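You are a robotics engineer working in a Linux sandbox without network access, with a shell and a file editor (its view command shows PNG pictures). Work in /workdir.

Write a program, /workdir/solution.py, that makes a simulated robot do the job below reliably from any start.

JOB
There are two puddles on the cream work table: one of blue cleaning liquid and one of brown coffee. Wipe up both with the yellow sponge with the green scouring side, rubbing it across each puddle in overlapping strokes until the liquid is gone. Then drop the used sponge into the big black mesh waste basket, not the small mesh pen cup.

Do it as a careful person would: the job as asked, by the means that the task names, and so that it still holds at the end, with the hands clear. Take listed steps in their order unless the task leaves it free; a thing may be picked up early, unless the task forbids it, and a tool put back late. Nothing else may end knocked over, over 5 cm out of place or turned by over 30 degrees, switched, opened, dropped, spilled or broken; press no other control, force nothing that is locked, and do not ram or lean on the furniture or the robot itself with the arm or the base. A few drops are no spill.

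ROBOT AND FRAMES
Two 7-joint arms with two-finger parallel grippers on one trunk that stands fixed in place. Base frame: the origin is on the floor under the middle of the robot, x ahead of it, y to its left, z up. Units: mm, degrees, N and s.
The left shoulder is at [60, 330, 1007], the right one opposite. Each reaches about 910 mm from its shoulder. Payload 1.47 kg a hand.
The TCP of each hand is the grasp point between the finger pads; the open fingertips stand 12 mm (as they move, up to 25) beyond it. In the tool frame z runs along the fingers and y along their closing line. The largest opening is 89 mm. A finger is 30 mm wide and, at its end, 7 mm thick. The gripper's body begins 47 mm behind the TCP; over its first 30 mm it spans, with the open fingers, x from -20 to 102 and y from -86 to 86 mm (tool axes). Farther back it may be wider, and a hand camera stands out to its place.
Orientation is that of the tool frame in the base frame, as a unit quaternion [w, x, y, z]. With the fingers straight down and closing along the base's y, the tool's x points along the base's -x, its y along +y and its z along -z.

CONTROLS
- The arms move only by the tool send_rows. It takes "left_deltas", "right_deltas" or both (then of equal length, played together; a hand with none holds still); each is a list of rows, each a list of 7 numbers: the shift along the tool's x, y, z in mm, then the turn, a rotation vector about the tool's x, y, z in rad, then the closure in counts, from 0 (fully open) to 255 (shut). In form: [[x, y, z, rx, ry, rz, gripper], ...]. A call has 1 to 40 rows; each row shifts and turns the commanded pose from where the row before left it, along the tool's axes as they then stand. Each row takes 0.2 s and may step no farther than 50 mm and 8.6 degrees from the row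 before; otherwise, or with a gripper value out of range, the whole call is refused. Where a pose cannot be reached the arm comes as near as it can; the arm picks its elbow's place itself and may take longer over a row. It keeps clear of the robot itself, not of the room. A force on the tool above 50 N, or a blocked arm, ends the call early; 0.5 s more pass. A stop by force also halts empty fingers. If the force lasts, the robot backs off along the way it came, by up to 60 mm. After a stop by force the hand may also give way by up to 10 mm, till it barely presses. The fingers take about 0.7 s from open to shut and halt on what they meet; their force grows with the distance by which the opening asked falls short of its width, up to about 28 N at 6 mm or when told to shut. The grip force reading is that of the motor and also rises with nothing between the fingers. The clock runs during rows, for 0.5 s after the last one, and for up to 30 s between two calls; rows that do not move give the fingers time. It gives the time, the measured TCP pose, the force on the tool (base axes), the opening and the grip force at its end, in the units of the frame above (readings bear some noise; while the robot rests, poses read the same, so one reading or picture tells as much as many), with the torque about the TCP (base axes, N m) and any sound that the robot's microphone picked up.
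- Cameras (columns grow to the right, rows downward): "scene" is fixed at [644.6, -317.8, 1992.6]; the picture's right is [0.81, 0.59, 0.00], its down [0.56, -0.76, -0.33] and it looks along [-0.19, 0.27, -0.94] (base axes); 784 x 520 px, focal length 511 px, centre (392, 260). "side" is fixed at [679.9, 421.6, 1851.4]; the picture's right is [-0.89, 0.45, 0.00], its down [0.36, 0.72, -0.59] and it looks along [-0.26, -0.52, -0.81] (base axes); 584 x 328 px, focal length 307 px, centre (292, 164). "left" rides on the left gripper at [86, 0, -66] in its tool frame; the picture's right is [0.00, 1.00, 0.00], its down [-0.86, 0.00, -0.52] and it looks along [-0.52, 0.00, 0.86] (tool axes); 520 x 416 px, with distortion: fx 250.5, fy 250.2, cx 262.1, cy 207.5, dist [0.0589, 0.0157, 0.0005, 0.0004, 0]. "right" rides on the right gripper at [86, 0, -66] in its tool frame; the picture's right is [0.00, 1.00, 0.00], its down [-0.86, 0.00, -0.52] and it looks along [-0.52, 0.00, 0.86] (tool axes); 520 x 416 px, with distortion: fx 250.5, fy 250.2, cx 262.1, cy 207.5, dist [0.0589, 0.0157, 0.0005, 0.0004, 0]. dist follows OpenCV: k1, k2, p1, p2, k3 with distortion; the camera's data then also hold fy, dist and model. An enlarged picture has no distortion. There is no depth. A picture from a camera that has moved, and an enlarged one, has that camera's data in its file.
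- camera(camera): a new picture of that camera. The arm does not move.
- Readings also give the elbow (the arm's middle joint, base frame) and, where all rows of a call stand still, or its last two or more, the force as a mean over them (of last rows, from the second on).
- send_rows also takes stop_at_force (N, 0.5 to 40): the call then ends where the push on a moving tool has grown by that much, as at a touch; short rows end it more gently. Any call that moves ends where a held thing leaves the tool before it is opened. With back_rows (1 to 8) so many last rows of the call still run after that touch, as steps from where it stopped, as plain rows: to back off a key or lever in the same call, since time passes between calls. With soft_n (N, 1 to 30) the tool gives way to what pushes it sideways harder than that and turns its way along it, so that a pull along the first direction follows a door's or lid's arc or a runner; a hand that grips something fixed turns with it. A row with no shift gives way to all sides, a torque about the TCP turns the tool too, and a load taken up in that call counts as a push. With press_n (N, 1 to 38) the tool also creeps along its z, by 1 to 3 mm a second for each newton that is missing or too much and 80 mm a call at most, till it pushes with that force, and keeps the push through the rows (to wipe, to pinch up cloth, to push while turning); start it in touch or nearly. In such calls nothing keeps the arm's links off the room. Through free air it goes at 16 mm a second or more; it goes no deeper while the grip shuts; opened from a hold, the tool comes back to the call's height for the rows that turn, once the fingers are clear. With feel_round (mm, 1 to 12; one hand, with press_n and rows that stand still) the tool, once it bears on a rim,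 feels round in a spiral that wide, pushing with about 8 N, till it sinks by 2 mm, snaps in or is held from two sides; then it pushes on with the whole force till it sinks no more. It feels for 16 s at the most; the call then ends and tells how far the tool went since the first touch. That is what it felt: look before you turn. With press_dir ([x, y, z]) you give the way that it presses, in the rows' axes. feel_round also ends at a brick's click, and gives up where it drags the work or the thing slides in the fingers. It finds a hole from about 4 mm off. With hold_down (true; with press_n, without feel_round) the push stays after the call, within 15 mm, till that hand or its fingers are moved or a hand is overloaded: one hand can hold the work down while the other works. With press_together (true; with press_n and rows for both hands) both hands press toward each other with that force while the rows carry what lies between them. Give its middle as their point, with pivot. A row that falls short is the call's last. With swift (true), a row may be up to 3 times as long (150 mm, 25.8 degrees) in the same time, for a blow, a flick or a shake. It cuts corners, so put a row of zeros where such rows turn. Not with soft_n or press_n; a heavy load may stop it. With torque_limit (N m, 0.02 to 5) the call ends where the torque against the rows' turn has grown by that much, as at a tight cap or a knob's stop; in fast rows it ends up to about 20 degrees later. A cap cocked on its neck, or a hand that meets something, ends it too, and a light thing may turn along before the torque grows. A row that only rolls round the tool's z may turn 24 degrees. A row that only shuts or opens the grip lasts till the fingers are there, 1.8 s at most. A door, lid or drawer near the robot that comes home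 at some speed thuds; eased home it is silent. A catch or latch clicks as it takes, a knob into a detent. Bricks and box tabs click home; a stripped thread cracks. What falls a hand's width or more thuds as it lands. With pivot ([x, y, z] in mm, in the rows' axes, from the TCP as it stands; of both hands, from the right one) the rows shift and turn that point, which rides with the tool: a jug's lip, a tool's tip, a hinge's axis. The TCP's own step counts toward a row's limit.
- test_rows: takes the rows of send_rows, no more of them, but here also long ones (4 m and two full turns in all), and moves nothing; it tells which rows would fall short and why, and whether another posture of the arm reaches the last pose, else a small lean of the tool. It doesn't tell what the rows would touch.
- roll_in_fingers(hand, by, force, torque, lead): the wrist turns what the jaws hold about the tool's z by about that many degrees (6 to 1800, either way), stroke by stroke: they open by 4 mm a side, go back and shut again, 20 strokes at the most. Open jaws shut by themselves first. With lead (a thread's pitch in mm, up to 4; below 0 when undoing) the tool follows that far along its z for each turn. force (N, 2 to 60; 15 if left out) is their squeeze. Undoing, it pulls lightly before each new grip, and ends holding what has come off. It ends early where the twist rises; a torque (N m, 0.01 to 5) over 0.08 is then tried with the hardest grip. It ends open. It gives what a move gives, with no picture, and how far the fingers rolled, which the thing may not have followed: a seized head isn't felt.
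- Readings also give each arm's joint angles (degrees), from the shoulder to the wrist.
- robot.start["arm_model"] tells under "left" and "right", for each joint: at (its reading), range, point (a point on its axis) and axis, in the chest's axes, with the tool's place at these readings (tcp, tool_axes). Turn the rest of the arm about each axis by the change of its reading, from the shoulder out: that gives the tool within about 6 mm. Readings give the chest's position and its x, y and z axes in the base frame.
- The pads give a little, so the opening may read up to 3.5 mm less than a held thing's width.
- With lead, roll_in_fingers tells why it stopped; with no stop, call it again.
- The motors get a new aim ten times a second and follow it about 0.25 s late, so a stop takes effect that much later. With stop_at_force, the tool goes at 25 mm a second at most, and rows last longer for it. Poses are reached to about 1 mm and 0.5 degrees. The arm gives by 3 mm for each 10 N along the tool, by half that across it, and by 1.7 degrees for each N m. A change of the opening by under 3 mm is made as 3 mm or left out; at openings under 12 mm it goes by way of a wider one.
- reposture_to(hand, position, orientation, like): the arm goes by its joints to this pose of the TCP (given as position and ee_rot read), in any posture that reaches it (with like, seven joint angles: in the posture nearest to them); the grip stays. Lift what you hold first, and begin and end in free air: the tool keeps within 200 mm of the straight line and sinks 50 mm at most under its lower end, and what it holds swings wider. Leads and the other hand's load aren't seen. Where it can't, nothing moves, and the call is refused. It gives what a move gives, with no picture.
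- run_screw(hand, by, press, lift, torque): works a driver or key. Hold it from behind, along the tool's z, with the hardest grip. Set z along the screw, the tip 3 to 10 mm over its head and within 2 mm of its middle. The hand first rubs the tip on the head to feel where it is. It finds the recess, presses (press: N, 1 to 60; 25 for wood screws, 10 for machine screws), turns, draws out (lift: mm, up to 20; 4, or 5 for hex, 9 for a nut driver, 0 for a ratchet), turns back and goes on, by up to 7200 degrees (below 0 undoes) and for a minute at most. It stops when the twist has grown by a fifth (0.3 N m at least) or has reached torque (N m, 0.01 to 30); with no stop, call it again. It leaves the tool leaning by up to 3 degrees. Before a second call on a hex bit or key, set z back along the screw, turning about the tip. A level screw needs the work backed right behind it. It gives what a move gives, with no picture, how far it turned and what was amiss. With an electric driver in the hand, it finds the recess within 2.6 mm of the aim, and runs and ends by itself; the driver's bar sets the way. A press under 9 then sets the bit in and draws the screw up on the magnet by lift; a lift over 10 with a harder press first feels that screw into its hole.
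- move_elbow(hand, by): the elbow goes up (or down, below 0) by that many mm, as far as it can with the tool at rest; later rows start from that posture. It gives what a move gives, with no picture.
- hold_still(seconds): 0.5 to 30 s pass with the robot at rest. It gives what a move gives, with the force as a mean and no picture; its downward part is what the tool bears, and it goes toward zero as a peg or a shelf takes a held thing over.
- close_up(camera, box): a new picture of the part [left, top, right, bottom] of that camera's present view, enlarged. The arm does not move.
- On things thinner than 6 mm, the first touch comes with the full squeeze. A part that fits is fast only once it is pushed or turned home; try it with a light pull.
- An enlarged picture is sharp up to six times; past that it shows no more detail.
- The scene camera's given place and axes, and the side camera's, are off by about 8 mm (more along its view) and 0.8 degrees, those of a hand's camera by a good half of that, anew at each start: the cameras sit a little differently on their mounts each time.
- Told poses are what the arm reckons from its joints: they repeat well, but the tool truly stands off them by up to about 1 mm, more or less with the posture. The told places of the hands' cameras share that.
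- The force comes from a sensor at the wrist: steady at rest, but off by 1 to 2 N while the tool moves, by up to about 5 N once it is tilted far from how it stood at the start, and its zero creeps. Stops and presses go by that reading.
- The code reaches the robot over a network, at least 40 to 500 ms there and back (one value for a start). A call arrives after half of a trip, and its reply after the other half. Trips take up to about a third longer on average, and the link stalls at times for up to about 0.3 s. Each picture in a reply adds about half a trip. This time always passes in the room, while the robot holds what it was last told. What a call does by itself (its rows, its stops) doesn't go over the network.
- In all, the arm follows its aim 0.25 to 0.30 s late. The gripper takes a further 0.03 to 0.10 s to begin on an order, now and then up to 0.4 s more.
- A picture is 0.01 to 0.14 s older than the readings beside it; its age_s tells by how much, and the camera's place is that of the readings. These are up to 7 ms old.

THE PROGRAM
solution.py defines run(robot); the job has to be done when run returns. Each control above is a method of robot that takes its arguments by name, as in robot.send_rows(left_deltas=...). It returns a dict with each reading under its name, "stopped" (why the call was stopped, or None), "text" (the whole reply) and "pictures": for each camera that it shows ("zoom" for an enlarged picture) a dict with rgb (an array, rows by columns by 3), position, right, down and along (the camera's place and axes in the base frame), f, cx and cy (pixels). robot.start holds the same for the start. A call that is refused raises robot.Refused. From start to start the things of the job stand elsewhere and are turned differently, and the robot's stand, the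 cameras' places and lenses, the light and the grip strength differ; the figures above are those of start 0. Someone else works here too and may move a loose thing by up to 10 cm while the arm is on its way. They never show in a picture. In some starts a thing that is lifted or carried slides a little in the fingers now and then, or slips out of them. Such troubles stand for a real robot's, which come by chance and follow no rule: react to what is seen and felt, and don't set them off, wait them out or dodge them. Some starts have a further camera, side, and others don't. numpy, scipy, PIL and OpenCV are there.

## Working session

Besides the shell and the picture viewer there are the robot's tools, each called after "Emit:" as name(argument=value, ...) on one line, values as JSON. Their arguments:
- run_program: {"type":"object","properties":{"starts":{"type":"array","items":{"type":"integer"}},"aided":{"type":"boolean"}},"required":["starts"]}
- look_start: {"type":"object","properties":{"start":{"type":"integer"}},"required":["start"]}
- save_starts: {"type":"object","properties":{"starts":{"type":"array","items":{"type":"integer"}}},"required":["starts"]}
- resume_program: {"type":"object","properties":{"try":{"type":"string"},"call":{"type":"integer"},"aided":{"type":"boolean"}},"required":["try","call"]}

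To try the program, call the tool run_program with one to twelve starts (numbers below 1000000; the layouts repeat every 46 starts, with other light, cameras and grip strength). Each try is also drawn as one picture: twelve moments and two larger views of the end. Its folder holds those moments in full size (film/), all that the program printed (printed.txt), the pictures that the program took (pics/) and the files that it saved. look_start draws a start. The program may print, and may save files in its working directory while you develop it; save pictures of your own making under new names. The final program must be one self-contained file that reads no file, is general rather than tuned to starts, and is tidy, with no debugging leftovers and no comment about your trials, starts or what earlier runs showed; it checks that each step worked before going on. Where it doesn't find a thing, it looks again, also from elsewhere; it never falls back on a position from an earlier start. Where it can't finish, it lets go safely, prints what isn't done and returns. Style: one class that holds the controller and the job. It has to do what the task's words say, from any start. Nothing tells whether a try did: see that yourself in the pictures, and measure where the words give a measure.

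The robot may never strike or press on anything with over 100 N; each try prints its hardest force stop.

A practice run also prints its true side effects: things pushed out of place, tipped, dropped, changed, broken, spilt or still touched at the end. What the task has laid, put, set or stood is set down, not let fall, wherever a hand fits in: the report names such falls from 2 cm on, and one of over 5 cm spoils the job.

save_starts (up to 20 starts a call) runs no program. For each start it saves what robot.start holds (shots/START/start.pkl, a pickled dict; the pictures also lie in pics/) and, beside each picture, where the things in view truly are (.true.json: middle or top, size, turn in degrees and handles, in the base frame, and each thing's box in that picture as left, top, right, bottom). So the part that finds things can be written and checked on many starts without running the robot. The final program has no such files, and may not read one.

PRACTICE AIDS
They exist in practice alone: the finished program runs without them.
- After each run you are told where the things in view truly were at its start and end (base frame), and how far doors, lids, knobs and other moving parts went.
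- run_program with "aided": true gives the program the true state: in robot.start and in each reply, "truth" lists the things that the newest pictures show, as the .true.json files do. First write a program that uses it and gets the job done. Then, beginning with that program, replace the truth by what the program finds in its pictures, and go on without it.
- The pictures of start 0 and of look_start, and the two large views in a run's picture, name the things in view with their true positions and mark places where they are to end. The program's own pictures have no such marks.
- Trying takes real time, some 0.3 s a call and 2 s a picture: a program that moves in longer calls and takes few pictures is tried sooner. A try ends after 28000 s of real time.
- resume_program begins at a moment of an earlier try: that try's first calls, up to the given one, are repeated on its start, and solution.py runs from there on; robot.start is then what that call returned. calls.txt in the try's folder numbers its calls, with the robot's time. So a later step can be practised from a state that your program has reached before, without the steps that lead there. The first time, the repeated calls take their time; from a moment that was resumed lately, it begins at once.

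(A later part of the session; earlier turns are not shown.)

```bash
cd /workdir && sed -n 1,480p dev/main.py
```

```text
"""Wipe up the blue and the brown puddle with the sponge, then drop it into the waste basket.

The hand works leaning outward from its shoulder with its camera on top. That lengthens
its reach and lets the camera look straight down. A hand's attitude is a heading (the way
the fingers point, seen from above) and a lean (from the vertical). Units: mm, degrees, N.
"""
from collections import namedtuple
from itertools import product

import cv2
import numpy as np
from scipy.spatial.transform import Rotation

Sponge = namedtuple("Sponge", "middle heading width on_edge")
UP = np.array([0.0, 0.0, 1.0])

# The things of the job.
SPONGE_LENGTH, SPONGE_WIDTH, SPONGE_HEIGHT = 90.0, 60.0, 32.0
BASKET_FOOT, BASKET_RIM, BASKET_HEIGHT = 105.0, 130.0, 290.0
LIQUIDS = ("blue", "coffee")

# The robot.
OPENING, COUNTS_PER_MM = 89.0, 2.97
TIP_OPEN, TIP_CLOSED, FINGER_HALF_WIDTH = 12.0, 23.5, 15.0
WRIST_BACK, WRIST_OFFSET, WRIST_RADIUS, WRIST_REACH = 247.0, 76.0, 80.0, 630.0
HAND_BALLS = np.array([  # x, y, z in the tool frame and radius
    [86, 0, -70, 26], [0, 48, -50, 27], [0, -48, -50, 27],
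    [0, 0, -100, 62], [0, 0, -170, 50], [0, 0, -240, 55]], float)
LOW_BALLS = 7        # the sponge's corners, the camera and the knuckles
SPREAD = 13.0        # how much wider the open hand is on each side

# The way of working.
LEANS = (25.0, 30.0, 35.0, 40.0)
SQUEEZE = 0.68       # share of its width that the sponge is pinched to
GRIP_BEHIND = 4.0    # TCP behind the sponge's middle
TIP_GAP = 7.0        # fingertips above the sponge's underside
PRESS = 6.0          # push on the table while rubbing
LANE_STEP = 12.0     # sideways step between strokes
STROKE_STEP = 14.0   # length of one row of a stroke
CARRY = 85.0         # heights of the TCP above the table
HOVER = 140.0
SURVEY = BASKET_HEIGHT + 50.0
MARGIN = 12.0        # least room kept between the hand and the basket
MAP_CELL, MAP_HALF = 2.0, 500.0
MAX_ROUNDS = 4       # of strokes for one puddle
MAX_SETBACKS = 10


class SpillCleaner:
    """Moves the arms, reads the pictures and does the job."""

    def __init__(self, robot):
        self.robot = robot
        self.state = robot.start
        chest = np.array(self.state["chest position"])
        self.shoulders = {side: chest + model["point"][0]
                          for side, model in self.state["arm_model"].items()}
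        self.closure = {"left": 0, "right": 0}
        self.hand, self.idle = "left", "right"
        self.lean = min(LEANS)
        self.table = None          # height of the table top
        self.table_felt = False
        self.basket = None         # x, y of its axis
        self.offsets = {}          # correction of each watching camera, on the table
        self.puddles = {}          # outline of each liquid as first seen
        self.centre = None         # middle of the work area
        self.room = None           # map of the distance to anything but bare table
        self.taken_at = None       # x, y and heading of the hand where it last took the sponge
        self.grip_view = None      # the freshly gripped sponge in the hand's picture
        self.rounds = dict.fromkeys(LIQUIDS, 0)
        self.clean = {}            # for each puddle dealt with, whether it was seen to be gone
        self.binned = False

    # ------------------------------------------------------------------ geometry

    @staticmethod
    def axes(heading):
        """Level unit vectors along a heading and to its left."""
        cos, sin = np.cos(np.radians(heading)), np.sin(np.radians(heading))
        return np.array([cos, sin]), np.array([-sin, cos])

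    @staticmethod
    def attitude(heading, lean):
        """The tool's orientation for a heading and a lean."""
        return Rotation.from_euler("ZYX", [heading, -lean, 180.0], degrees=True)

    def bearing(self, point, hand=None):
        """Heading from a hand's shoulder to a point."""
        dx, dy = point[:2] - self.shoulders[hand or self.hand][:2]
        return float(np.degrees(np.arctan2(dy, dx)))

    def above(self, xy, height):
        return np.array([xy[0], xy[1], self.table + height])

    def tip_drop(self, tip):
        """How far the lowest corner of a leaning finger lies below the TCP."""
        lean = np.radians(self.lean)
        return tip * np.cos(lean) + FINGER_HALF_WIDTH * np.sin(lean)

    def grip_height(self):
        """Height of the TCP when the held sponge lies on the table."""
        return self.tip_drop(TIP_CLOSED) + TIP_GAP

    def wrist(self, position, heading, lean):
        """Where the wrist joint stands for a pose of the working hand."""
        along = self.attitude(heading, lean).apply(UP)
        back = position - WRIST_BACK * along
        inward = self.shoulders[self.hand] - back
        inward -= (inward @ along) * along
        return back + WRIST_OFFSET * inward / np.linalg.norm(inward)

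    def reaches(self, position, heading, lean):
        span = self.wrist(position, heading, lean) - self.shoulders[self.hand]
        return np.linalg.norm(span) < WRIST_REACH

    def hand_balls(self, position, heading, spread=0.0):
        """Balls (x, y, z, radius) round the sponge's corners, the hand and the wrist."""
        ahead, left = self.axes(heading)
        balls = [[*(position[:2] + a * ahead + b * left), position[2] - 20.0, 12.0]
                 for a in (-31.0, 39.0) for b in (-19.0 - spread, 19.0 + spread)]
        turn = self.attitude(heading, self.lean)
        for x, y, z, radius in HAND_BALLS:
            balls.append([*(position + turn.apply([x, y + np.sign(y) * spread, z])), radius])
        balls.append([*self.wrist(position, heading, self.lean), WRIST_RADIUS])
        return np.array(balls)

    def basket_gap(self, balls):
        """Least distance from a set of balls to the basket; sets may be stacked."""
        height = balls[..., 2] - self.table
        wall = np.interp(height, [0.0, BASKET_HEIGHT], [BASKET_FOOT, BASKET_RIM])
        aside = np.linalg.norm(balls[..., :2] - self.basket, axis=-1) - wall
        over = height - BASKET_HEIGHT
        gap = np.where(over > 0, np.hypot(np.maximum(aside, 0.0), over), aside)
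        return np.min(gap - balls[..., 3], axis=-1)

    def room_at(self, xy):
        """Distance from points on the table to its edge or to anything standing on it."""
        cell = np.rint((np.asarray(xy) - self.centre + MAP_HALF) / MAP_CELL).astype(int)
        cell = np.clip(cell, 0, len(self.room) - 1)
        return self.room[cell[..., 0], cell[..., 1]]

    def clearance(self, places, heading):
        """Room round the hand and sponge with the sponge on the table at each of the places."""
        middle = np.mean(places, axis=0)
        balls = self.hand_balls(self.above(middle, self.grip_height()), heading)
        balls = balls + np.pad(np.asarray(places) - middle, ((0, 0), (0, 2)))[:, None]
        low = balls[:, :LOW_BALLS]
        room = np.min(self.room_at(low[..., :2]) - low[..., 3], axis=-1)
        return np.minimum(room, self.basket_gap(balls))

    # ------------------------------------------------------------------ motion

    def position(self, hand=None):
        return np.array(self.state[f"{hand or self.hand}_position"], float)

    def orientation(self, hand=None):
        w, x, y, z = self.state[f"{hand or self.hand}_ee_rot"]
        return Rotation.from_quat([x, y, z, w])

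    def angles(self, hand=None):
        """Heading and lean of a hand, the heading taken within half a turn of its arm."""
        heading, pitch, _ = self.orientation(hand).as_euler("ZYX", degrees=True)
        outward = self.bearing(self.position(hand), hand)
        return outward + (heading - outward + 180.0) % 360.0 - 180.0, -pitch

    def rows(self, points, heading=None, lean=None, step=40.0, hand=None):
        """Rows along straight lines through the points, turning on the way to the first."""
        hand = hand or self.hand
        position, turn = self.position(hand), self.orientation(hand)
        now = np.array([*position, *self.angles(hand)])
        goal_angles = [now[3] if heading is None else heading, now[4] if lean is None else lean]
        rows = []
        for point in points:
            goal = np.array([*point, *goal_angles])
            change = goal - now
            count = int(np.ceil(max(np.linalg.norm(change[:3]) / step,
                                    np.linalg.norm(change[3:]) / 7.0, 1.0)))
            for pose in np.linspace(now, goal, count + 1)[1:]:
                next_turn = self.attitude(*pose[3:])
                row = [*turn.inv().apply(pose[:3] - position),
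                       *(turn.inv() * next_turn).as_rotvec(), self.closure[hand]]
                rows.append([float(value) for value in row])
                position, turn = pose[:3], next_turn
            now = goal
        return rows

    def pause(self):
        """Rows that keep the working hand where it is."""
        return [[0.0] * 6 + [self.closure[self.hand]] for _ in range(2)]

    def play(self, rows, hand=None, **options):
        """Send rows; returns why they were stopped, or None."""
        for first in range(0, len(rows), 40):
            deltas = {f"{hand or self.hand}_deltas": rows[first:first + 40]}
            self.state = self.robot.send_rows(**deltas, **options)
            if self.state["stopped"]:
                return self.state["stopped"]
        return None

    def move(self, *points, heading=None, lean=None, step=40.0, hand=None):
        """Go through free air and make sure that the hand arrives."""
        for _ in range(2):
            stopped = self.play(self.rows(points, heading, lean, step, hand), hand)
            if stopped:
                raise InterruptedError(stopped)
            points = points[-1:]
            if np.linalg.norm(self.position(hand) - points[0]) < 8.0:
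                return
        raise InterruptedError("the hand fell short of its goal")

    def rise_to(self, height):
        """Go straight up to a height above the table, if the hand is below it."""
        if self.position()[2] < self.table + height - 5.0:
            self.move(self.above(self.position(), height))

    def feel_down(self, height, force, step):
        """Sink toward a height above the table; returns whether something was touched."""
        rows = self.rows([self.above(self.position(), height)], step=step)
        return self.play(rows, stop_at_force=force) is not None

    def set_opening(self, width):
        self.closure[self.hand] = int(np.clip((OPENING - width) * COUNTS_PER_MM, 0, 255))
        self.play(self.pause())

    # ------------------------------------------------------------------ pictures

    def look(self, camera):
        return self.read(self.robot.camera(camera=camera)["pictures"][camera])

    def watch(self):
        """New pictures from the cameras that don't ride on the working hand."""
        return {name: self.look(name) for name in self.robot.start["pictures"]
                if name != self.hand}

    @staticmethod
    def read(picture):
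        """The picture with its colours relative to the table's, and a mask for each colour."""
        rgb = cv2.GaussianBlur(picture["rgb"].astype(np.float32), (0, 0), 0.8) + 2.0
        sample = rgb[::4, ::4].reshape(-1, 3)
        light = sample.mean(axis=1)
        bright = light > 0.6 * np.percentile(light, 97)
        pale = bright & (sample.min(axis=1) > 0.62 * sample.max(axis=1))
        colour = rgb / np.median(sample[pale if pale.any() else bright], axis=0)
        red, green, blue = colour.transpose(2, 0, 1)
        masks = {
            "table": (green > 0.66) & (abs(green / red - 1) < 0.08) & (abs(blue / green - 1) < 0.2),
            "blue": (green > 1.11 * red) & (blue > 1.05 * green) & (green > 0.5),
            "coffee": ((red > 1.4 * green) & (red < 2.5 * green) & (blue < 0.62 * green)
                       & (red > 0.25) & (red < 0.68)),
            "green": (green > 1.25 * red) & (green > 1.15 * blue) & (green > 0.12),
            "yellow": ((red < 1.4 * green) & (green < 1.25 * red) & (blue < 0.6 * green)
                       & (green > 0.2)),
        }
        masks["sponge"] = masks["green"] | masks["yellow"]
        return {**picture, "colour": colour, "masks": masks}

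    @staticmethod
    def project(view, points):
        """Pixels of points in the base frame."""
        offset = np.asarray(points) - view["position"]
        depth = np.maximum(offset @ view["along"], 1.0)
        x, y = offset @ view["right"] / depth, offset @ view["down"] / depth
        k1, k2, p1, p2, k3 = view.get("dist", np.zeros(5))
        r2 = x * x + y * y
        radial = 1 + r2 * (k1 + r2 * (k2 + r2 * k3))
        x, y = (x * radial + 2 * p1 * x * y + p2 * (r2 + 2 * x * x),
                y * radial + 2 * p2 * x * y + p1 * (r2 + 2 * y * y))
        return np.stack([view["f"] * x + view["cx"] - 0.5,
                         view.get("fy", view["f"]) * y + view["cy"] - 0.5], axis=-1)

    @staticmethod
    def on_plane(view, pixels, z):
        """x, y where the pixels' rays meet the level plane at z."""
        lens = np.array([[view["f"], 0, view["cx"] - 0.5],
                         [0, view.get("fy", view["f"]), view["cy"] - 0.5], [0, 0, 1]])
        flat = cv2.undistortPoints(np.asarray(pixels, float).reshape(-1, 1, 2), lens,
                                   np.asarray(view.get("dist", np.zeros(5)), float))[:, 0]
        rays = flat @ np.array([view["right"], view["down"]]) + view["along"]
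        reach = (z - view["position"][2]) / np.minimum(rays[:, 2:], -1e-3)
        return view["position"][:2] + reach * rays[:, :2]

    @staticmethod
    def grid(centre, half, cell):
        """x, y of the cells of a square map; x runs down its rows."""
        ticks = np.arange(-half, half + cell / 2, cell)
        return np.stack(np.meshgrid(ticks, ticks, indexing="ij"), axis=-1) + centre

    def from_above(self, view, layer, grid, z, outside=0.0):
        """A layer of a picture, laid out over the cells of a map at height z."""
        pixels = self.project(view, np.dstack([grid, np.full(grid.shape[:2], z)]))
        pixels = np.clip(pixels, -10, 5000).astype(np.float32)
        return cv2.remap(layer.astype(np.float32), pixels[..., 0], pixels[..., 1],
                         cv2.INTER_LINEAR, borderValue=(outside,) * 3)

    @staticmethod
    def patches(view, kind, alone=True):
        """Outlines, in pixels, of patches of a colour; alone: wholly in view, on bare table."""
        disc = cv2.getStructuringElement(cv2.MORPH_ELLIPSE, (5, 5))
        mask = cv2.morphologyEx(view["masks"][kind].astype(np.uint8), cv2.MORPH_CLOSE, disc)
        found = []
        for contour in cv2.findContours(mask, cv2.RETR_EXTERNAL, cv2.CHAIN_APPROX_NONE)[0]:
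            hull = cv2.convexHull(contour)
            area = cv2.contourArea(hull)
            cut = (hull.min() < 1) or np.any(hull[:, 0].max(axis=0) > np.flip(mask.shape) - 2)
            if area < 30 or cv2.contourArea(contour) < 0.55 * area:
                continue
            inner = cv2.fillConvexPoly(np.zeros_like(mask), hull, 1)
            inner = cv2.dilate(inner, disc, iterations=1 + int(np.sqrt(area) / 25))
            ring = cv2.dilate(inner, disc, iterations=2 + int(np.sqrt(area) / 25)) > inner
            bare = view["masks"]["table"][ring].mean() if ring.any() else 0.0
            if not alone or (not cut and bare > (0.6 if kind in LIQUIDS else 0.25)):
                found.append(hull[:, 0].astype(float))
        return found

    @staticmethod
    def paint(mask, outline, border):
        """Mark an outline, and a border round it, in a mask."""
        corners = [np.rint(outline).astype(np.int32)]
        cv2.fillPoly(mask, corners, 1)
        cv2.polylines(mask, corners, True, 1, 2 * border + 1)

    @staticmethod
    def middle(outline):
        moments = cv2.moments(outline.astype(np.float32))
        return np.array([moments["m10"], moments["m01"]]) / moments["m00"]

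    # ------------------------------------------------------------------ finding things

    def find_table(self, views, heights, tolerance):
        """The height at which the views agree best on the puddles and the sponge."""
        score = np.zeros(len(heights))
        for kind, lift in (("blue", 0.0), ("coffee", 0.0), ("green", SPONGE_HEIGHT)):
            tracks = []
            for index, view in enumerate(views):
                for patch in self.patches(view, kind):
                    low, high = (self.middle(self.on_plane(view, patch, z + lift))
                                 for z in heights[[0, -1]])
                    tracks.append((index, np.linspace(low, high, len(heights))))
            for index, track in tracks:
                for other_index, other in tracks:
                    if other_index > index:
                        miss = np.linalg.norm(track - other, axis=1)
                        score += np.exp(-0.5 * (miss / tolerance) ** 2)
        return float(heights[np.argmax(score)]) if score.max() > 0.8 else None

    def find_puddle(self, views, liquid, near=None):
        """Outline of a puddle, as the view that shows most of it has it, or None."""
        outlines = [self.on_plane(view, patch, self.table)
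                    for view in views for patch in self.patches(view, liquid)]
        areas = [cv2.contourArea(outline.astype(np.float32)) for outline in outlines]
        sightings = [(self.middle(outline), area, outline)
                     for outline, area in zip(outlines, areas) if 500 < area < 20000]
        if near is not None:
            sightings = [seen for seen in sightings if np.linalg.norm(seen[0] - near) < 70.0]

        def support(sighting):
            agreeing = sum(np.linalg.norm(sighting[0] - seen[0]) < 50.0 for seen in sightings)
            return agreeing, sighting[1]

        return max(sightings, key=support)[2] if sightings else None

    def find_sponge(self, view, close=False):
        """The sponge as it lies on the table, or None.

        Its green top is measured, or all of it if too little of the green shows. From above,
        a sponge on edge shows a stripe of green beside the yellow.
        """
        for kind, least_width in (("green", 45.0), ("sponge", 25.0)):
            best, least = None, 1.0
            for patch in self.patches(view, kind, alone=not close):
                outline = self.on_plane(view, patch, self.table + SPONGE_HEIGHT)
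                middle, sides, angle = cv2.minAreaRect(outline.astype(np.float32))
                width, length = sorted(sides)
                if not (70.0 < length < 135.0 and least_width < width < 95.0):
                    continue
                inside = cv2.fillConvexPoly(np.zeros(view["rgb"].shape[:2], np.uint8),
                                            patch.astype(np.int32), 1) > 0
                red, green, _ = np.median(view["colour"][inside], axis=0)
                misfit = abs(length / SPONGE_LENGTH - 1) + 0.5 * abs(width / SPONGE_WIDTH - 1)
                if misfit < least and red < 1.25 * green:
                    heading = angle if sides[0] > sides[1] else angle + 90.0
                    on_edge = 0.12 < view["masks"]["green"][inside].mean() < 0.5
                    best, least = Sponge(np.array(middle), heading, width, on_edge), misfit
            if best:
                return best
        return None

    def basket_evidence(self, view, grid, cell):
        """For each cell of a map, how well the view shows the basket's rim and floor there."""
        light = view["colour"].mean(axis=2)
        top = self.from_above(view, light, grid, self.table + BASKET_HEIGHT - 4.0)
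        foot = self.from_above(view, light, grid, self.table + 4.0, outside=1.0)

        def seen_at(offset):
            shift = np.array([[1, 0, -offset[1] / cell], [0, 1, -offset[0] / cell]])
            return cv2.warpAffine(top, shift, top.shape)

        rim = np.zeros_like(top)
        headings = np.arange(0.0, 360.0, 10.0)
        for heading in headings:
            outward = self.axes(heading)[0]
            inside, wire, outside = (seen_at((BASKET_RIM + out) * outward) for out in (-15, -4, 7))
            contrast = 1.0 - (wire + 0.01) / (np.minimum(inside, outside) + 0.01)
            rim += np.clip(6.0 * contrast - 0.3, 0.0, 1.0) * (wire > 0) / len(headings)
        span = 2 * int(0.9 * BASKET_FOOT / cell) + 1
        disc = cv2.getStructuringElement(cv2.MORPH_ELLIPSE, (span, span)).astype(np.float32)
        return rim * cv2.filter2D((foot < 0.68).astype(np.float32), -1, disc / disc.sum()) ** 2

    def find_basket(self, views):
        """x, y of the basket's axis from named views, or None."""
        cell = 4.0
        grid = self.grid(self.centre, 760.0, cell)
        sightings = []
        for name, view in views.items():
            evidence = cv2.GaussianBlur(self.basket_evidence(view, grid, cell), (0, 0), 0.6)
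            peak = np.unravel_index(np.argmax(evidence), evidence.shape)
            if evidence[peak] > 0.28:
                sightings.append((evidence[peak], grid[peak] + self.offsets.get(name, 0.0)))
        if not sightings:
            return None
        best = max(sightings, key=lambda seen: seen[0])[1]
        weights, places = zip(*(seen for seen in sightings if np.linalg.norm(seen[1] - best) < 50))
        return np.average(places, axis=0, weights=weights)

    def map_table(self, views):
        """Map how far each place is from anything but bare table, puddles and the sponge."""
        grid = self.grid(self.centre, MAP_HALF, MAP_CELL)
        free = np.zeros(grid.shape[:2], np.uint8)
        for view in views:
            bare = view["masks"]["table"].astype(np.uint8)
            for patch in self.patches(view, "green"):
                self.paint(bare, patch, 13)
            seen = (self.from_above(view, bare, grid, self.table) > 0.5).astype(np.uint8)
            free |= cv2.erode(seen, np.ones((3, 3), np.uint8))
        for outline in self.puddles.values():
            self.paint(free, np.fliplr(outline - grid[0, 0]) / MAP_CELL, 8)
        _, labels, stats, _ = cv2.connectedComponentsWithStats(1 - free)
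        free[stats[labels, cv2.CC_STAT_AREA] * MAP_CELL ** 2 < 200.0] = 1
        self.room = cv2.distanceTransform(free, cv2.DIST_L2, 5) * MAP_CELL

    def sponge_in_hand(self):
        """Mask of the sponge between the fingers in a new picture, or None if it isn't held."""
        if not self.closure[self.hand] or self.state[f"{self.hand}_finger_force"] < 2.0:
            return None
        view = self.look(self.hand)
        column, row = np.rint(self.project(view, self.position())).astype(int)
        _, labels = cv2.connectedComponents(view["masks"]["sponge"].astype(np.uint8))
        between = labels[row - 35:row + 5, column - 12:column + 12]
        if np.mean(between > 0) < 0.3:
            return None
        return labels == np.bincount(between[between > 0]).argmax()

    def find_residue(self, view, outline):
        """Places of the largest trace of liquid round a wiped puddle; None if it is hidden.

        Liquid both darkens and tints the table; glare and shadows do only one of these.
        """
        middle = self.middle(outline)
        grid = self.grid(middle, 130.0, 1.0)
        solid = view["masks"]["sponge"] | (view["colour"][..., 0] < 0.3)
        _, labels, stats, _ = cv2.connectedComponentsWithStats(solid.astype(np.uint8))
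        hand = (solid & (stats[labels, cv2.CC_STAT_AREA] > 1500)).astype(np.uint8)
        hand = cv2.dilate(hand, np.ones((15, 15), np.uint8))
        hidden = self.from_above(view, hand, grid, self.table, outside=1.0)
        usable = (cv2.dilate(hidden, np.ones((9, 9))) == 0) & (self.room_at(grid) > 10.0)
        rows, columns = np.rint(outline - grid[0, 0]).astype(int).clip(0, len(grid) - 1).T
        if usable[rows, columns].mean() < 0.9:
            return None
        colour = self.from_above(view, view["colour"], grid, self.table)
        colour = cv2.GaussianBlur(colour, (0, 0), 1.0)
        filled = np.where(usable[..., None], colour, np.median(colour[usable], axis=0))
        table = cv2.medianBlur(np.clip(200.0 * filled, 1, 255).astype(np.uint8), 121) / 200.0
        red, green, blue = -np.log(np.maximum(colour, 0.02) / table).transpose(2, 0, 1)
        wet = ((red > 0.1) & (red - green > 0.05)) | ((blue > 0.14) & (blue - green > 0.09))
        wet &= usable & (np.linalg.norm(grid - middle, axis=-1) < 115.0)
        _, groups = cv2.connectedComponents(cv2.dilate(wet.astype(np.uint8), np.ones((21, 21))))
        sizes = np.bincount(groups[wet], minlength=1)
        return grid[wet & (groups == sizes.argmax()) & (sizes.max() >= 20)]

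    # ------------------------------------------------------------------ getting about
```

```bash
cd /workdir && sed -n 480,1000p dev/main.py
```

```text
    # ------------------------------------------------------------------ getting about

    def route_gap(self, points, heading, spread):
        """Least room to the basket on a way through the points, turning on its first leg."""
        now = np.array([*self.position(), self.angles()[0]])
        gap = np.inf
        for point in points:
            goal = np.array([*point, heading])
            for pose in np.linspace(now, goal, 12)[1:]:
                gap = min(gap, self.basket_gap(self.hand_balls(pose[:3], pose[3], spread)))
            now = goal
        return gap

    def aside(self, point):
        """A point at the same height, a hand's breadth farther from the basket."""
        away = point[:2] - self.basket
        return point + np.append(120.0 * away / np.linalg.norm(away), 0.0)

    def travel(self, goal, heading):
        """Move the working hand to a pose, by a way that keeps it off the basket."""
        spread = 0.0 if self.closure[self.hand] else SPREAD
        here = self.position()
        routes = [[goal], [self.aside(goal), goal], [self.aside(here), self.aside(goal), goal]]
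        route = max(routes, key=lambda points: min(self.route_gap(points, heading, spread), MARGIN))
        self.move(*route, heading=heading, lean=self.lean, step=40.0 if spread else 30.0)

    def view_from_above(self, xy, heading):
        """Picture of the working hand's camera from high over a place on the table."""
        goal = self.above(xy - 120.0 * self.axes(heading)[0], SURVEY)
        if self.position()[2] > goal[2] - 5.0:
            self.move(goal, heading=heading, lean=self.lean)
        else:
            self.travel(goal, heading)
        return self.look(self.hand)

    # ------------------------------------------------------------------ surveying

    def post(self, hand, outward, target):
        """Lift a hand before and beside its shoulder, to where its camera overlooks a place."""
        shoulder = self.shoulders[hand]
        post = shoulder + [240.0, outward * np.sign(shoulder[1]), 400.0]
        dx, dy = target - post[:2]
        self.move(post, heading=float(np.degrees(np.arctan2(dy, dx))), lean=55.0, hand=hand)

    def find_work_area(self, seen, newest):
        """Find the table, the puddles and the basket roughly; returns whether all were found."""
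        self.table = self.find_table(seen, np.arange(400.0, 1150.0, 2.0), 20.0)
        if self.table is None:
            return False
        self.puddles = {liquid: self.find_puddle(seen, liquid) for liquid in LIQUIDS}
        if any(outline is None for outline in self.puddles.values()):
            return False
        self.centre = np.mean([self.middle(outline) for outline in self.puddles.values()], axis=0)
        return self.update_basket(newest)

    def first_look(self):
        """Find the work area, if need be from more places; returns the newest views by name."""
        views = {name: self.read(picture) for name, picture in self.state["pictures"].items()}
        seen = list(views.values())
        lookouts = [(130.0, 0.0), (-100.0, 0.0), (130.0, 500.0)]  # hand outward, gaze outward
        while not self.find_work_area(seen, views):
            if not lookouts:
                raise RuntimeError("the two puddles and the basket weren't all found")
            outward, gaze = lookouts.pop(0)
            for hand, (x, y, _) in self.shoulders.items():
                self.post(hand, outward, np.array([x + 550.0, gaze * np.sign(y)]))
            views = {name: self.look(name) for name in views}
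            seen += views.values()
        return views

    def choose_hand(self, spots):
        """Work with the nearer hand, leaning no more than it must to reach past the spots."""
        self.hand, self.idle = sorted(self.shoulders, key=lambda hand: max(
            np.linalg.norm(spot - self.shoulders[hand][:2]) for spot in spots))
        bearings = [self.bearing(spot) for spot in spots]
        poses = [(self.above(spot + 60.0 * self.axes(bearing)[0], 35.0), bearing)
                 for spot, bearing in zip(spots, bearings)]
        fitting = [lean for lean in LEANS if all(self.reaches(*pose, lean) for pose in poses)]
        self.lean = min(fitting, default=max(LEANS))

    def align_camera(self, name, view):
        """Note how far off a watching camera sees the puddles that were measured from close by."""
        errors = []
        for liquid, outline in self.puddles.items():
            seen = self.find_puddle([view], liquid, self.middle(outline))
            if seen is not None:
                errors.append(self.middle(outline) - self.middle(seen))
        if errors:
            self.offsets[name] = np.mean(errors, axis=0)

    def survey(self):
        """Post the idle hand as a watcher, then measure the work area from close by."""
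        watching = self.first_look()
        spots = [self.middle(self.puddles[liquid]) for liquid in LIQUIDS]
        self.choose_hand(spots)
        self.post(self.idle, 130.0, (self.basket + self.centre) / 2)
        watching[self.idle] = self.look(self.idle)
        del watching[self.hand]

        views = [self.view_from_above(spot, self.bearing(self.centre)) for spot in spots]
        self.table = self.find_table(views, self.table + np.arange(-50.0, 50.0), 4.0) or self.table
        for liquid, spot in zip(LIQUIDS, spots):
            outline = self.find_puddle(views, liquid, spot)
            if outline is not None:
                self.puddles[liquid] = outline
        for name, view in watching.items():
            self.align_camera(name, view)
        self.map_table(views)
        self.update_basket(watching)

    def update_basket(self, views=None):
        """Look where the basket stands now; returns whether it was seen."""
        place = self.find_basket(views or self.watch())
        if place is not None:
            self.basket = place
        return place is not None

    # ------------------------------------------------------------------ taking the sponge

    def locate_sponge(self):
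        """Find the sponge with the watching cameras, or else search the table from above."""
        views = self.watch()
        self.update_basket(views)
        for name, view in views.items():
            sponge = self.find_sponge(view)
            if sponge and self.within_reach(sponge.middle):
                return sponge._replace(middle=sponge.middle + self.offsets.get(name, 0.0))
        for offset in ((0, 0), (-60, 250), (-60, -200)):
            place = self.centre + np.array(offset) * [1, np.sign(self.shoulders[self.hand][1])]
            sponge = self.find_sponge(self.view_from_above(place, self.bearing(place)))
            if sponge and self.within_reach(sponge.middle):
                return sponge
        raise RuntimeError("the sponge isn't to be found on the table")

    def within_reach(self, xy):
        """Whether a place lies outside the basket and near enough to the working arm."""
        return (np.linalg.norm(xy - self.basket) > BASKET_FOOT
                and self.reaches(self.above(xy, 35.0), self.bearing(xy), max(LEANS)))

    def grasp_pose(self, sponge):
        """x, y and heading of the TCP for a grip across the sponge, clear of the basket.

        Where room is short the grip may be a little askew: the fingers square the sponge up.
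        """
        outward = self.bearing(sponge.middle)
        options = []
        for end, skew in product((0.0, 180.0), (0.0, -10.0, 10.0, -20.0, 20.0)):
            twist = (sponge.heading + end + skew - outward + 180.0) % 360.0 - 180.0
            heading = outward + twist
            xy = sponge.middle - GRIP_BEHIND * self.axes(heading)[0]
            poses = [self.above(xy, height) for height in (self.grip_height(), CARRY, HOVER)]
            gap = min(self.basket_gap(self.hand_balls(pose, heading, SPREAD)) for pose in poses)
            if gap > 0.0 and abs(twist) < 135.0 and self.reaches(poses[0], heading, self.lean):
                effort = 0.03 * (abs(twist) + abs(heading - self.angles()[0])) + 0.6 * abs(skew)
                options.append((min(gap, 25.0) - effort, xy, heading))
        if not options:
            raise RuntimeError("the sponge lies where the hand can't get at it")
        return max(options, key=lambda option: option[0])[1:]

    def aims_at(self, sponge, lengthwise, sideways):
        """Whether a sponge was seen, lying where the fingers grip it to within these errors."""
        if sponge is None:
            return False
        heading = self.angles()[0]
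        ahead, left = self.axes(heading)
        offset = sponge.middle - GRIP_BEHIND * ahead - self.position()[:2]
        return (abs(offset @ ahead) < lengthwise and abs(offset @ left) < sideways
                and abs((sponge.heading - heading + 90.0) % 180.0 - 90.0) < 28.0)

    def lower_round_sponge(self):
        """Bring the open fingers down beside the sponge; the first time, feel for the table."""
        self.move(self.above(self.position(), self.tip_drop(TIP_OPEN) + SPONGE_HEIGHT + 14.0))
        if self.feel_down(self.grip_height(), 4.0, 5.0):
            return False
        if not self.table_felt:
            if not self.feel_down(self.tip_drop(TIP_OPEN) - 20.0, 3.0, 2.0):
                return False
            self.table = self.position()[2] - self.tip_drop(TIP_OPEN)
            self.table_felt = True
            self.move(self.above(self.position(), self.grip_height()))
        return True

    def tip_over(self):
        """Push a sponge that stands on edge below the open fingers onto its flat side."""
        here, height = self.position()[:2], self.tip_drop(TIP_OPEN) + 42.0
        sideways = 75.0 * self.axes(self.angles()[0])[1]
        goal = max(here + sideways, here - sideways, key=self.room_at)
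        self.move(self.above(here, height), self.above(goal, height), step=10.0)

    def pinch(self, width):
        """Shut the fingers on the sponge, lift it and see that it came along."""
        self.taken_at = self.position()[:2], self.angles()[0]
        self.set_opening(SQUEEZE * min(width, SPONGE_WIDTH))
        self.rise_to(CARRY)
        self.grip_view = self.check_held()

    def take_sponge(self):
        """Grip the sponge across its width and lift it, checking the aim on the way down."""
        sponge = None
        for _ in range(6):
            self.rise_to(HOVER)
            xy, heading = self.grasp_pose(sponge or self.locate_sponge())
            self.travel(self.above(xy, HOVER), heading)
            sponge = self.find_sponge(self.look(self.hand))
            if not self.aims_at(sponge, 25.0, 25.0):
                continue
            xy, heading = self.grasp_pose(sponge)
            self.travel(self.above(xy, CARRY), heading)
            if sponge.on_edge:
                self.tip_over()
                sponge = None
                continue
            lowered = self.lower_round_sponge()
            sponge = self.find_sponge(self.look(self.hand), close=True)
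            if lowered and self.aims_at(sponge, 9.0, 7.0):
                self.pinch(sponge.width)
                return
        raise InterruptedError("the fingers didn't get round the sponge")

    def put_back(self):
        """Lay the sponge down where it was taken, and lift the hand clear."""
        xy, heading = self.taken_at
        self.rise_to(CARRY)
        self.travel(self.above(xy, CARRY), heading)
        self.feel_down(self.grip_height() - 3.0, 2.0, 5.0)
        self.set_opening(OPENING)
        self.rise_to(HOVER)

    def check_held(self):
        """Make sure that the sponge is between the fingers; returns its mask in the picture."""
        mask = self.sponge_in_hand()
        if mask is None:
            raise InterruptedError("the sponge isn't in the fingers")
        return mask

    def grip_is_sound(self):
        """Whether the sponge still sits in the fingers as it did when it was taken."""
        mask = self.check_held()
        return np.sum(mask & self.grip_view) > 0.85 * np.sum(mask | self.grip_view)

    # ------------------------------------------------------------------ wiping

    def strokes(self, wet, heading):
        """The TCP's way, in short steps, for overlapping strokes to and fro across wet places.

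        It begins on the dry table before them, covers them once, and once more a little
        wider to take up what was smeared.
        """
        axes = np.array(self.axes(heading))
        low, high = np.min(wet @ axes.T, axis=0), np.max(wet @ axes.T, axis=0)
        length, width = np.clip(high - low, 50.0, 110.0)
        lanes = [(0.0, 12.0)]
        for side, overhang in ((1, 12.0), (-1, 22.0)):
            half = max((width - SPONGE_WIDTH) / 2 + overhang, LANE_STEP)
            count = int(np.ceil(2 * half / LANE_STEP)) + 1
            lanes += [(side * lane, overhang) for lane in np.linspace(-half, half, count)]
        lanes.append((0.0, 22.0))
        corners = [(-(length + SPONGE_LENGTH) / 2 - 8.0, 0.0)]
        for index, (lane, overhang) in enumerate(lanes):
            ends = (-length / 2 - overhang - 10.0, length / 2 + overhang - 20.0)
            corners += [(ends[index % 2], lane), (ends[1 - index % 2], lane)]
        path = [corners[0]]
        for start, end in zip(corners, corners[1:]):
            count = int(np.ceil(np.linalg.norm(np.subtract(end, start)) / STROKE_STEP))
            path += list(np.linspace(start, end, count + 1)[1:])
        return (np.array(path) + (low + high) / 2) @ axes

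    def plan_strokes(self, wet):
        """Heading and strokes that leave the most room, bent round anything still too near."""
        outward = self.bearing(wet.mean(axis=0))
        plans = []
        for turn in range(-60, 61, 4):
            heading = outward + turn
            path = self.strokes(wet, heading)
            farthest = path[np.argmax(path @ self.axes(outward)[0])]
            if self.reaches(self.above(farthest, self.grip_height()), heading, self.lean):
                room = self.clearance(path, heading).min()
                plans.append((min(room, 30.0) - 0.2 * abs(turn), heading, path))
        if not plans:
            raise RuntimeError("a puddle lies out of reach")
        _, heading, path = max(plans, key=lambda plan: plan[0])
        nudges = np.array([(0.0, 0.0), *(3.0 * self.axes(way)[0] for way in range(0, 360, 30))])
        for _ in range(25):
            room = [np.minimum(self.clearance(path + nudge, heading), MARGIN) for nudge in nudges]
            path = path + nudges[np.argmax(room, axis=0)]
        return heading, path

    def touch_down(self):
        """Lower the sponge onto the table; returns whether it touched at the right height."""
        self.move(self.above(self.position(), self.grip_height() + 26.0))
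        touched = self.feel_down(self.grip_height() - 3.0, 2.0, 4.0)
        return touched and 2.0 < self.position()[2] - self.table - self.grip_height() < 12.0

    def rub(self, wet):
        """Set the sponge down beside the wet places and rub it across them."""
        self.update_basket()
        heading, path = self.plan_strokes(wet)
        self.travel(self.above(path[0], CARRY), heading)
        if not (self.grip_is_sound() and self.touch_down()):
            self.put_back()
            raise InterruptedError("the sponge has shifted in the fingers")
        down = self.orientation().inv().apply(-UP).tolist()
        level = self.position()[2]
        rows = self.rows([(*xy, level) for xy in path[1:]], heading, self.lean, step=20.0)
        stopped = self.play(self.pause() + rows, press_n=PRESS, press_dir=down)
        if stopped:
            raise InterruptedError(stopped)
        self.rise_to(CARRY)

    def inspect(self, liquid):
        """Look at a wiped puddle past the held sponge; returns the places still wet, or None."""
        middle = self.middle(self.puddles[liquid])
        heading = self.bearing(middle)
        offsets = [(-145, 0), (-100, 125), (-100, -125), (-135, 70), (-135, -70)]
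        places = middle + np.array(offsets) @ np.array(self.axes(heading))
        room = np.minimum(self.clearance(places, heading), 40.0)
        for place in places[np.argsort(-room, kind="stable")][:2]:
            self.travel(self.above(place, HOVER + 15.0), heading)
            wet = self.find_residue(self.look(self.hand), self.puddles[liquid])
            if wet is not None:
                return wet
        return None

    def wipe(self):
        """Rub both puddles, then look at each and rub again wherever liquid still shows."""
        for liquid in LIQUIDS:
            if not self.rounds[liquid]:
                self.rub(self.puddles[liquid])
                self.rounds[liquid] = 1
        for liquid in reversed(LIQUIDS):
            while liquid not in self.clean:
                wet = self.inspect(liquid)
                if wet is not None and len(wet) == 0:
                    self.clean[liquid] = True
                elif self.rounds[liquid] >= MAX_ROUNDS:
                    self.clean[liquid] = False
                else:
                    self.rub(self.puddles[liquid] if wet is None else wet)
                    self.rounds[liquid] += 1

    # ------------------------------------------------------------------ throwing it away

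    def drop_pose(self):
        """Pose that holds the sponge over the basket, as near its axis as the arm gets."""
        heading = self.bearing(self.basket)
        for short in range(15, 100, 5):
            goal = self.above(self.basket - short * self.axes(heading)[0], BASKET_HEIGHT + 90.0)
            for lean in range(35, 81, 5):
                if self.reaches(goal, heading, lean):
                    return goal, heading, lean
        raise RuntimeError("the basket stands out of reach")

    def shows_sponge_in_basket(self, view, offset=0.0):
        """Whether a patch of the sponge's colours shows on the basket's floor."""
        cell = 2.0
        grid = self.grid(self.basket - offset, BASKET_FOOT, cell)
        floor = np.linalg.norm(grid - (self.basket - offset), axis=-1) < 0.9 * BASKET_FOOT
        colour = self.from_above(view, view["colour"], grid, self.table + 25.0)
        red, green, blue = colour.transpose(2, 0, 1)
        tinted = (green > 1.1 * blue) & ((green > 1.15 * red) | (green > 1.35 * blue))
        return np.sum(floor & tinted & (green > 0.1)) * cell ** 2 > 900.0

    def draw_back(self):
        """Go level to a place over the wiped table where the hand can rise past the basket."""
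        away = self.centre - self.basket
        place = self.basket + away * max(1.0, (BASKET_RIM + 230.0) / np.linalg.norm(away))
        self.travel(np.append(place, self.position()[2]), self.bearing(place))

    def hold_over_basket(self):
        """Lift the sponge past the rim and over the opening, following a basket that is moved."""
        for _ in range(4):
            aimed_at = self.basket
            goal, heading, lean = self.drop_pose()
            self.move((*self.position()[:2], goal[2]), goal, heading=heading, lean=lean, step=30.0)
            self.update_basket()
            if np.linalg.norm(self.basket - aimed_at) < 20.0:
                return
        raise InterruptedError("the basket didn't stay under the hand")

    def discard(self):
        """Carry the sponge over the basket, let it fall, and see that it lies inside."""
        self.update_basket()
        self.rise_to(HOVER)
        self.draw_back()
        self.check_held()
        self.hold_over_basket()
        self.set_opening(OPENING)
        behind = self.position()[:2] - 130.0 * self.axes(self.angles()[0])[0]
        self.move((*behind, self.position()[2]), lean=40.0)
        self.binned = self.shows_sponge_in_basket(self.look(self.hand))
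        self.draw_back()

    def check_basket(self):
        """Get out of the way and let the watching cameras tell if the sponge is in the basket."""
        self.draw_back()
        views = self.watch()
        self.update_basket(views)
        self.binned = any(self.shows_sponge_in_basket(view, self.offsets.get(name, 0.0))
                          for name, view in views.items())

    # ------------------------------------------------------------------ the job

    def work(self):
        """Carry the job on from where it stands."""
        self.rise_to(CARRY)
        if self.sponge_in_hand() is None:
            self.set_opening(OPENING)
            if len(self.clean) == len(LIQUIDS):
                self.check_basket()
                if self.binned:
                    return
            self.take_sponge()
        self.wipe()
        self.discard()

    def run(self):
        """Do the job, leave the hands empty and clear, and tell what is left undone."""
        troubles = (RuntimeError, InterruptedError, self.robot.Refused)
        try:
            self.survey()
            for _ in range(MAX_SETBACKS):
                try:
                    self.work()
                except InterruptedError as setback:
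                    print(f"Carrying on after a setback: {setback}")
                if self.binned:
                    break
        except troubles as error:
            print(f"Giving up: {error}")
        try:
            if self.closure[self.hand]:
                self.put_back()
            elif self.table is not None:
                self.rise_to(HOVER)
        except troubles as error:
            print(f"Letting go where the hand stands: {error}")
            self.set_opening(OPENING)
        undone = [f"wiping up the {name} puddle" for name in LIQUIDS if not self.clean.get(name)]
        undone += [] if self.binned else ["dropping the sponge into the basket"]
        print("Not done: " + ", ".join(undone) if undone else "Done.")


def run(robot):
    SpillCleaner(robot).run()
```

```bash
cd /workdir && cat dev/inject.py && cat dev/debug.py && cat dev/main.py dev/debug.py dev/inject.py > solution.py && cat dev/queue.txt
```

```text
# ---- development fault injection ----
import inspect as _inspect
def _inject():
    lines = open("/workdir/dev/queue.txt").read().strip().split("\n")
    spec = lines[0].split()
    open("/workdir/dev/queue.txt", "w").write("\n".join(lines[1:]) + "\n")
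    print("INJECT", spec)
    if not spec: return
    builtins.print("INJECT", *spec)
    count = [0]
    if spec[0] == "drop":
        names, nth, frac = spec[1].split("/"), int(spec[2]), float(spec[3])
        play = SpillCleaner.play
        def play3(self, rows, hand=None, **o):
            stack = [f.function for f in _inspect.stack() if f.function not in ("g", "play3", "play2")]
            if self.closure[self.hand] and stack[:len(names)] == names[::-1]:
                count[0] += 1
                if count[0] == nth:
                    k = max(1, int(round(frac * len(rows))))
                    part = [list(r) for r in rows[:k]]
                    for r in part[-2:]: r[6] = 0
                    play(self, part + [[0.0] * 6 + [0]])
                    play(self, [[0.0] * 6 + [self.closure[self.hand]]] * 2)
                    print("   DROPPED at", self.position())
                    return "the held thing left the tool" if len(spec) < 5 else play(self, rows[k:], hand, **o)
            return play(self, rows, hand, **o)
        SpillCleaner.play = play3
    if spec[0] == "stale":
        upto, off = int(spec[1]), np.array([float(spec[2]), float(spec[3])])
        find = SpillCleaner.find_sponge
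        def find3(self, view, close=False):
            r = find(self, view, close)
            if r:
                count[0] += 1
                if count[0] <= upto: return Sponge(r[0] + off, r[1] + float(spec[4]), r[2], r[3])
            return r
        SpillCleaner.find_sponge = find3
    if "noside" in spec:
        init = SpillCleaner.__init__
        def init3(self, robot):
            robot.start["pictures"].pop("side", None)
            init(self, robot)
        SpillCleaner.__init__ = init3
    if spec[0] == "blind":
        ft = SpillCleaner.find_table
        def ft3(self, *a):
            count[0] += 1
            return None if count[0] <= int(spec[1]) else ft(self, *a)
        SpillCleaner.find_table = ft3
    if spec[0] == "shift":
        gs = SpillCleaner.grip_is_sound
        def gs3(self):
            count[0] += 1
            if count[0] == int(spec[1]):
                return False
            return gs(self)
        SpillCleaner.grip_is_sound = gs3
    if spec[0] == "short":
        ps = SpillCleaner.plan_strokes
        def ps3(self, wet):
            count[0] += 1
            h, p = ps(self, wet)
            return (h, p[:int(spec[1])]) if count[0] <= 2 else (h, p)
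        SpillCleaner.plan_strokes = ps3
    if spec[0] == "giveup":
        def dp(self): raise RuntimeError("injected")
        SpillCleaner.drop_pose = dp
    if spec[0] == "tumble":
        rub = SpillCleaner.rub
        def rub3(self, wet):
            count[0] += 1
            if count[0] == int(spec[1]):
                xy = self.centre + [0.0, 30.0]
                self.travel(self.above(xy, 170.0), self.bearing(xy))
                keep = self.closure[self.hand]
                if spec[2] == "roll":
                    self.move(self.above(xy, 150.0), lean=65.0)
                    n = int(spec[3])
                    self.play([[0, 0, 0, 0, 0, 0.35, keep]] * n)
                    self.set_opening(OPENING)
                    self.play([[0, 0, 0, 0, 0, -0.35, 0]] * n)
                self.move(self.above(xy, 170.0), lean=self.lean)
                self.set_opening(40.8)
                print("   DROPPED at", self.position())
                raise InterruptedError("injected tumble")
            return rub(self, wet)
        SpillCleaner.rub = rub3
_inject()


# ---- development logging ----
import functools, pickle
import builtins
_log = open("log.txt", "w", buffering=1)
def print(*a):
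    builtins.print(*a, file=_log)
    if str(a[0]).startswith(("Done", "Not done", "Giving", "Carrying")): builtins.print(str(a[0])[:150])
np.set_printoptions(precision=1, suppress=True, linewidth=200)
def _fmt(x):
    if isinstance(x, np.ndarray): return str(x) if x.size <= 4 else f"<{x.shape}>"
    if isinstance(x, (tuple, list)): return "(" + ", ".join(_fmt(v) for v in x[:6]) + ")"
    if isinstance(x, dict): return "{..}"
    if isinstance(x, (float, np.floating)): return f"{x:.1f}"
    return str(x)[:90]
def _trace(name, state=False):
    f = getattr(SpillCleaner, name)
    @functools.wraps(f)
    def g(self, *a, **k):
        r = f(self, *a, **k)
        t = self.state; h = self.hand
        extra = f" | p{t[h+'_position']} F{t[h+'_wrist_force']} w{t[h+'_grip_width']} g{t[h+'_finger_force']} q{[round(v) for v in t[h+'_joint angles']]}" if state else ""
        print(f"{t['clock']:6.1f} {name}{_fmt(a) if name not in ('find_sponge','find_table','find_basket','find_residue') else ''} -> {_fmt(r)}{extra}")
        return r
    setattr(SpillCleaner, name, g)
for _n in ("find_table", "find_sponge", "find_basket", "find_residue", "aims_at", "drop_pose", "shows_sponge_in_basket", "grip_is_sound"): _trace(_n)
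for _n in ("travel", "feel_down", "set_opening", "rub", "discard", "take_sponge"): _trace(_n, True)
def _wrap():
    plan, res, play, survey, hold = SpillCleaner.plan_strokes, SpillCleaner.find_residue, SpillCleaner.play, SpillCleaner.survey, SpillCleaner.sponge_in_hand
    def plan2(self, wet):
        h, path = plan(self, wet)
        ps = [self.above(xy, self.grip_height()) for xy in path]
        print(f"   plan heading {h:.0f} bearing {self.bearing(wet.mean(0)):.0f} n {len(path)} clear {self.clearance(path,h).min():.0f} basket {min(self.basket_gap(self.hand_balls(p,h)) for p in ps):.0f}")
        return h, path
    def res2(self, view, middle):
        r = res(self, view, middle)
        self.nres = getattr(self, "nres", 0) + 1
        pickle.dump(({k: v for k, v in view.items() if k not in ("colour", "masks")}, middle, self.table, self.centre, self.room.astype(np.float16)), open(f"res{self.nres}.pkl", "wb"))
        return r
    def play2(self, rows, hand=None, **o):
        r = play(self, rows, hand, **o)
        if r and "as much as was asked" not in r: print("   STOP", r)
        h = hand or self.hand
        want = OPENING - self.closure[h] / COUNTS_PER_MM
        if abs(self.state[h + "_grip_width"] - want) > 2.5: print("   WIDTH", self.state["clock"], self.state[h + "_grip_width"], "want %.1f" % want, self.state[h + "_finger_force"])
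        if "press_n" in o: print("   pressed", self.state[self.hand + "_position"], self.state[self.hand + "_wrist_force"], "gap %.1f" % (self.position()[2] - self.table - self.tip_drop(TIP_CLOSED)))
        if "sound" in self.state["text"] or "thud" in self.state["text"]: print("   SOUND", [l for l in self.state["text"].split("\n") if "sound" in l or "thud" in l])
        return r
    def survey2(self):
        r = survey(self)
        print("survey", self.hand, "lean", self.lean, "table", self.table, [self.middle(o) for o in self.puddles.values()], "basket", self.basket, self.offsets)
        cv2.imwrite("room.png", np.clip(self.room * 3, 0, 255).astype(np.uint8)[::-1, ::-1])
        return r
    def hold2(self):
        m = hold(self)
        if m is not None and self.grip_view is not None: print("   in hand: area", m.sum(), "iou %.3f" % ((m & self.grip_view).sum() / (m | self.grip_view).sum()), "g", self.state[self.hand + "_finger_force"])
        return m
    SpillCleaner.plan_strokes, SpillCleaner.find_residue, SpillCleaner.play, SpillCleaner.survey, SpillCleaner.sponge_in_hand = plan2, res2, play2, survey2, hold2
_wrap()
drop hold_over_basket/move 1 0.75
drop hold_over_basket/move 1 0.75
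tumble 2 roll 9
tumble 2 roll 9
tumble 1 roll 9
drop hold_over_basket/move 1 0.78
```

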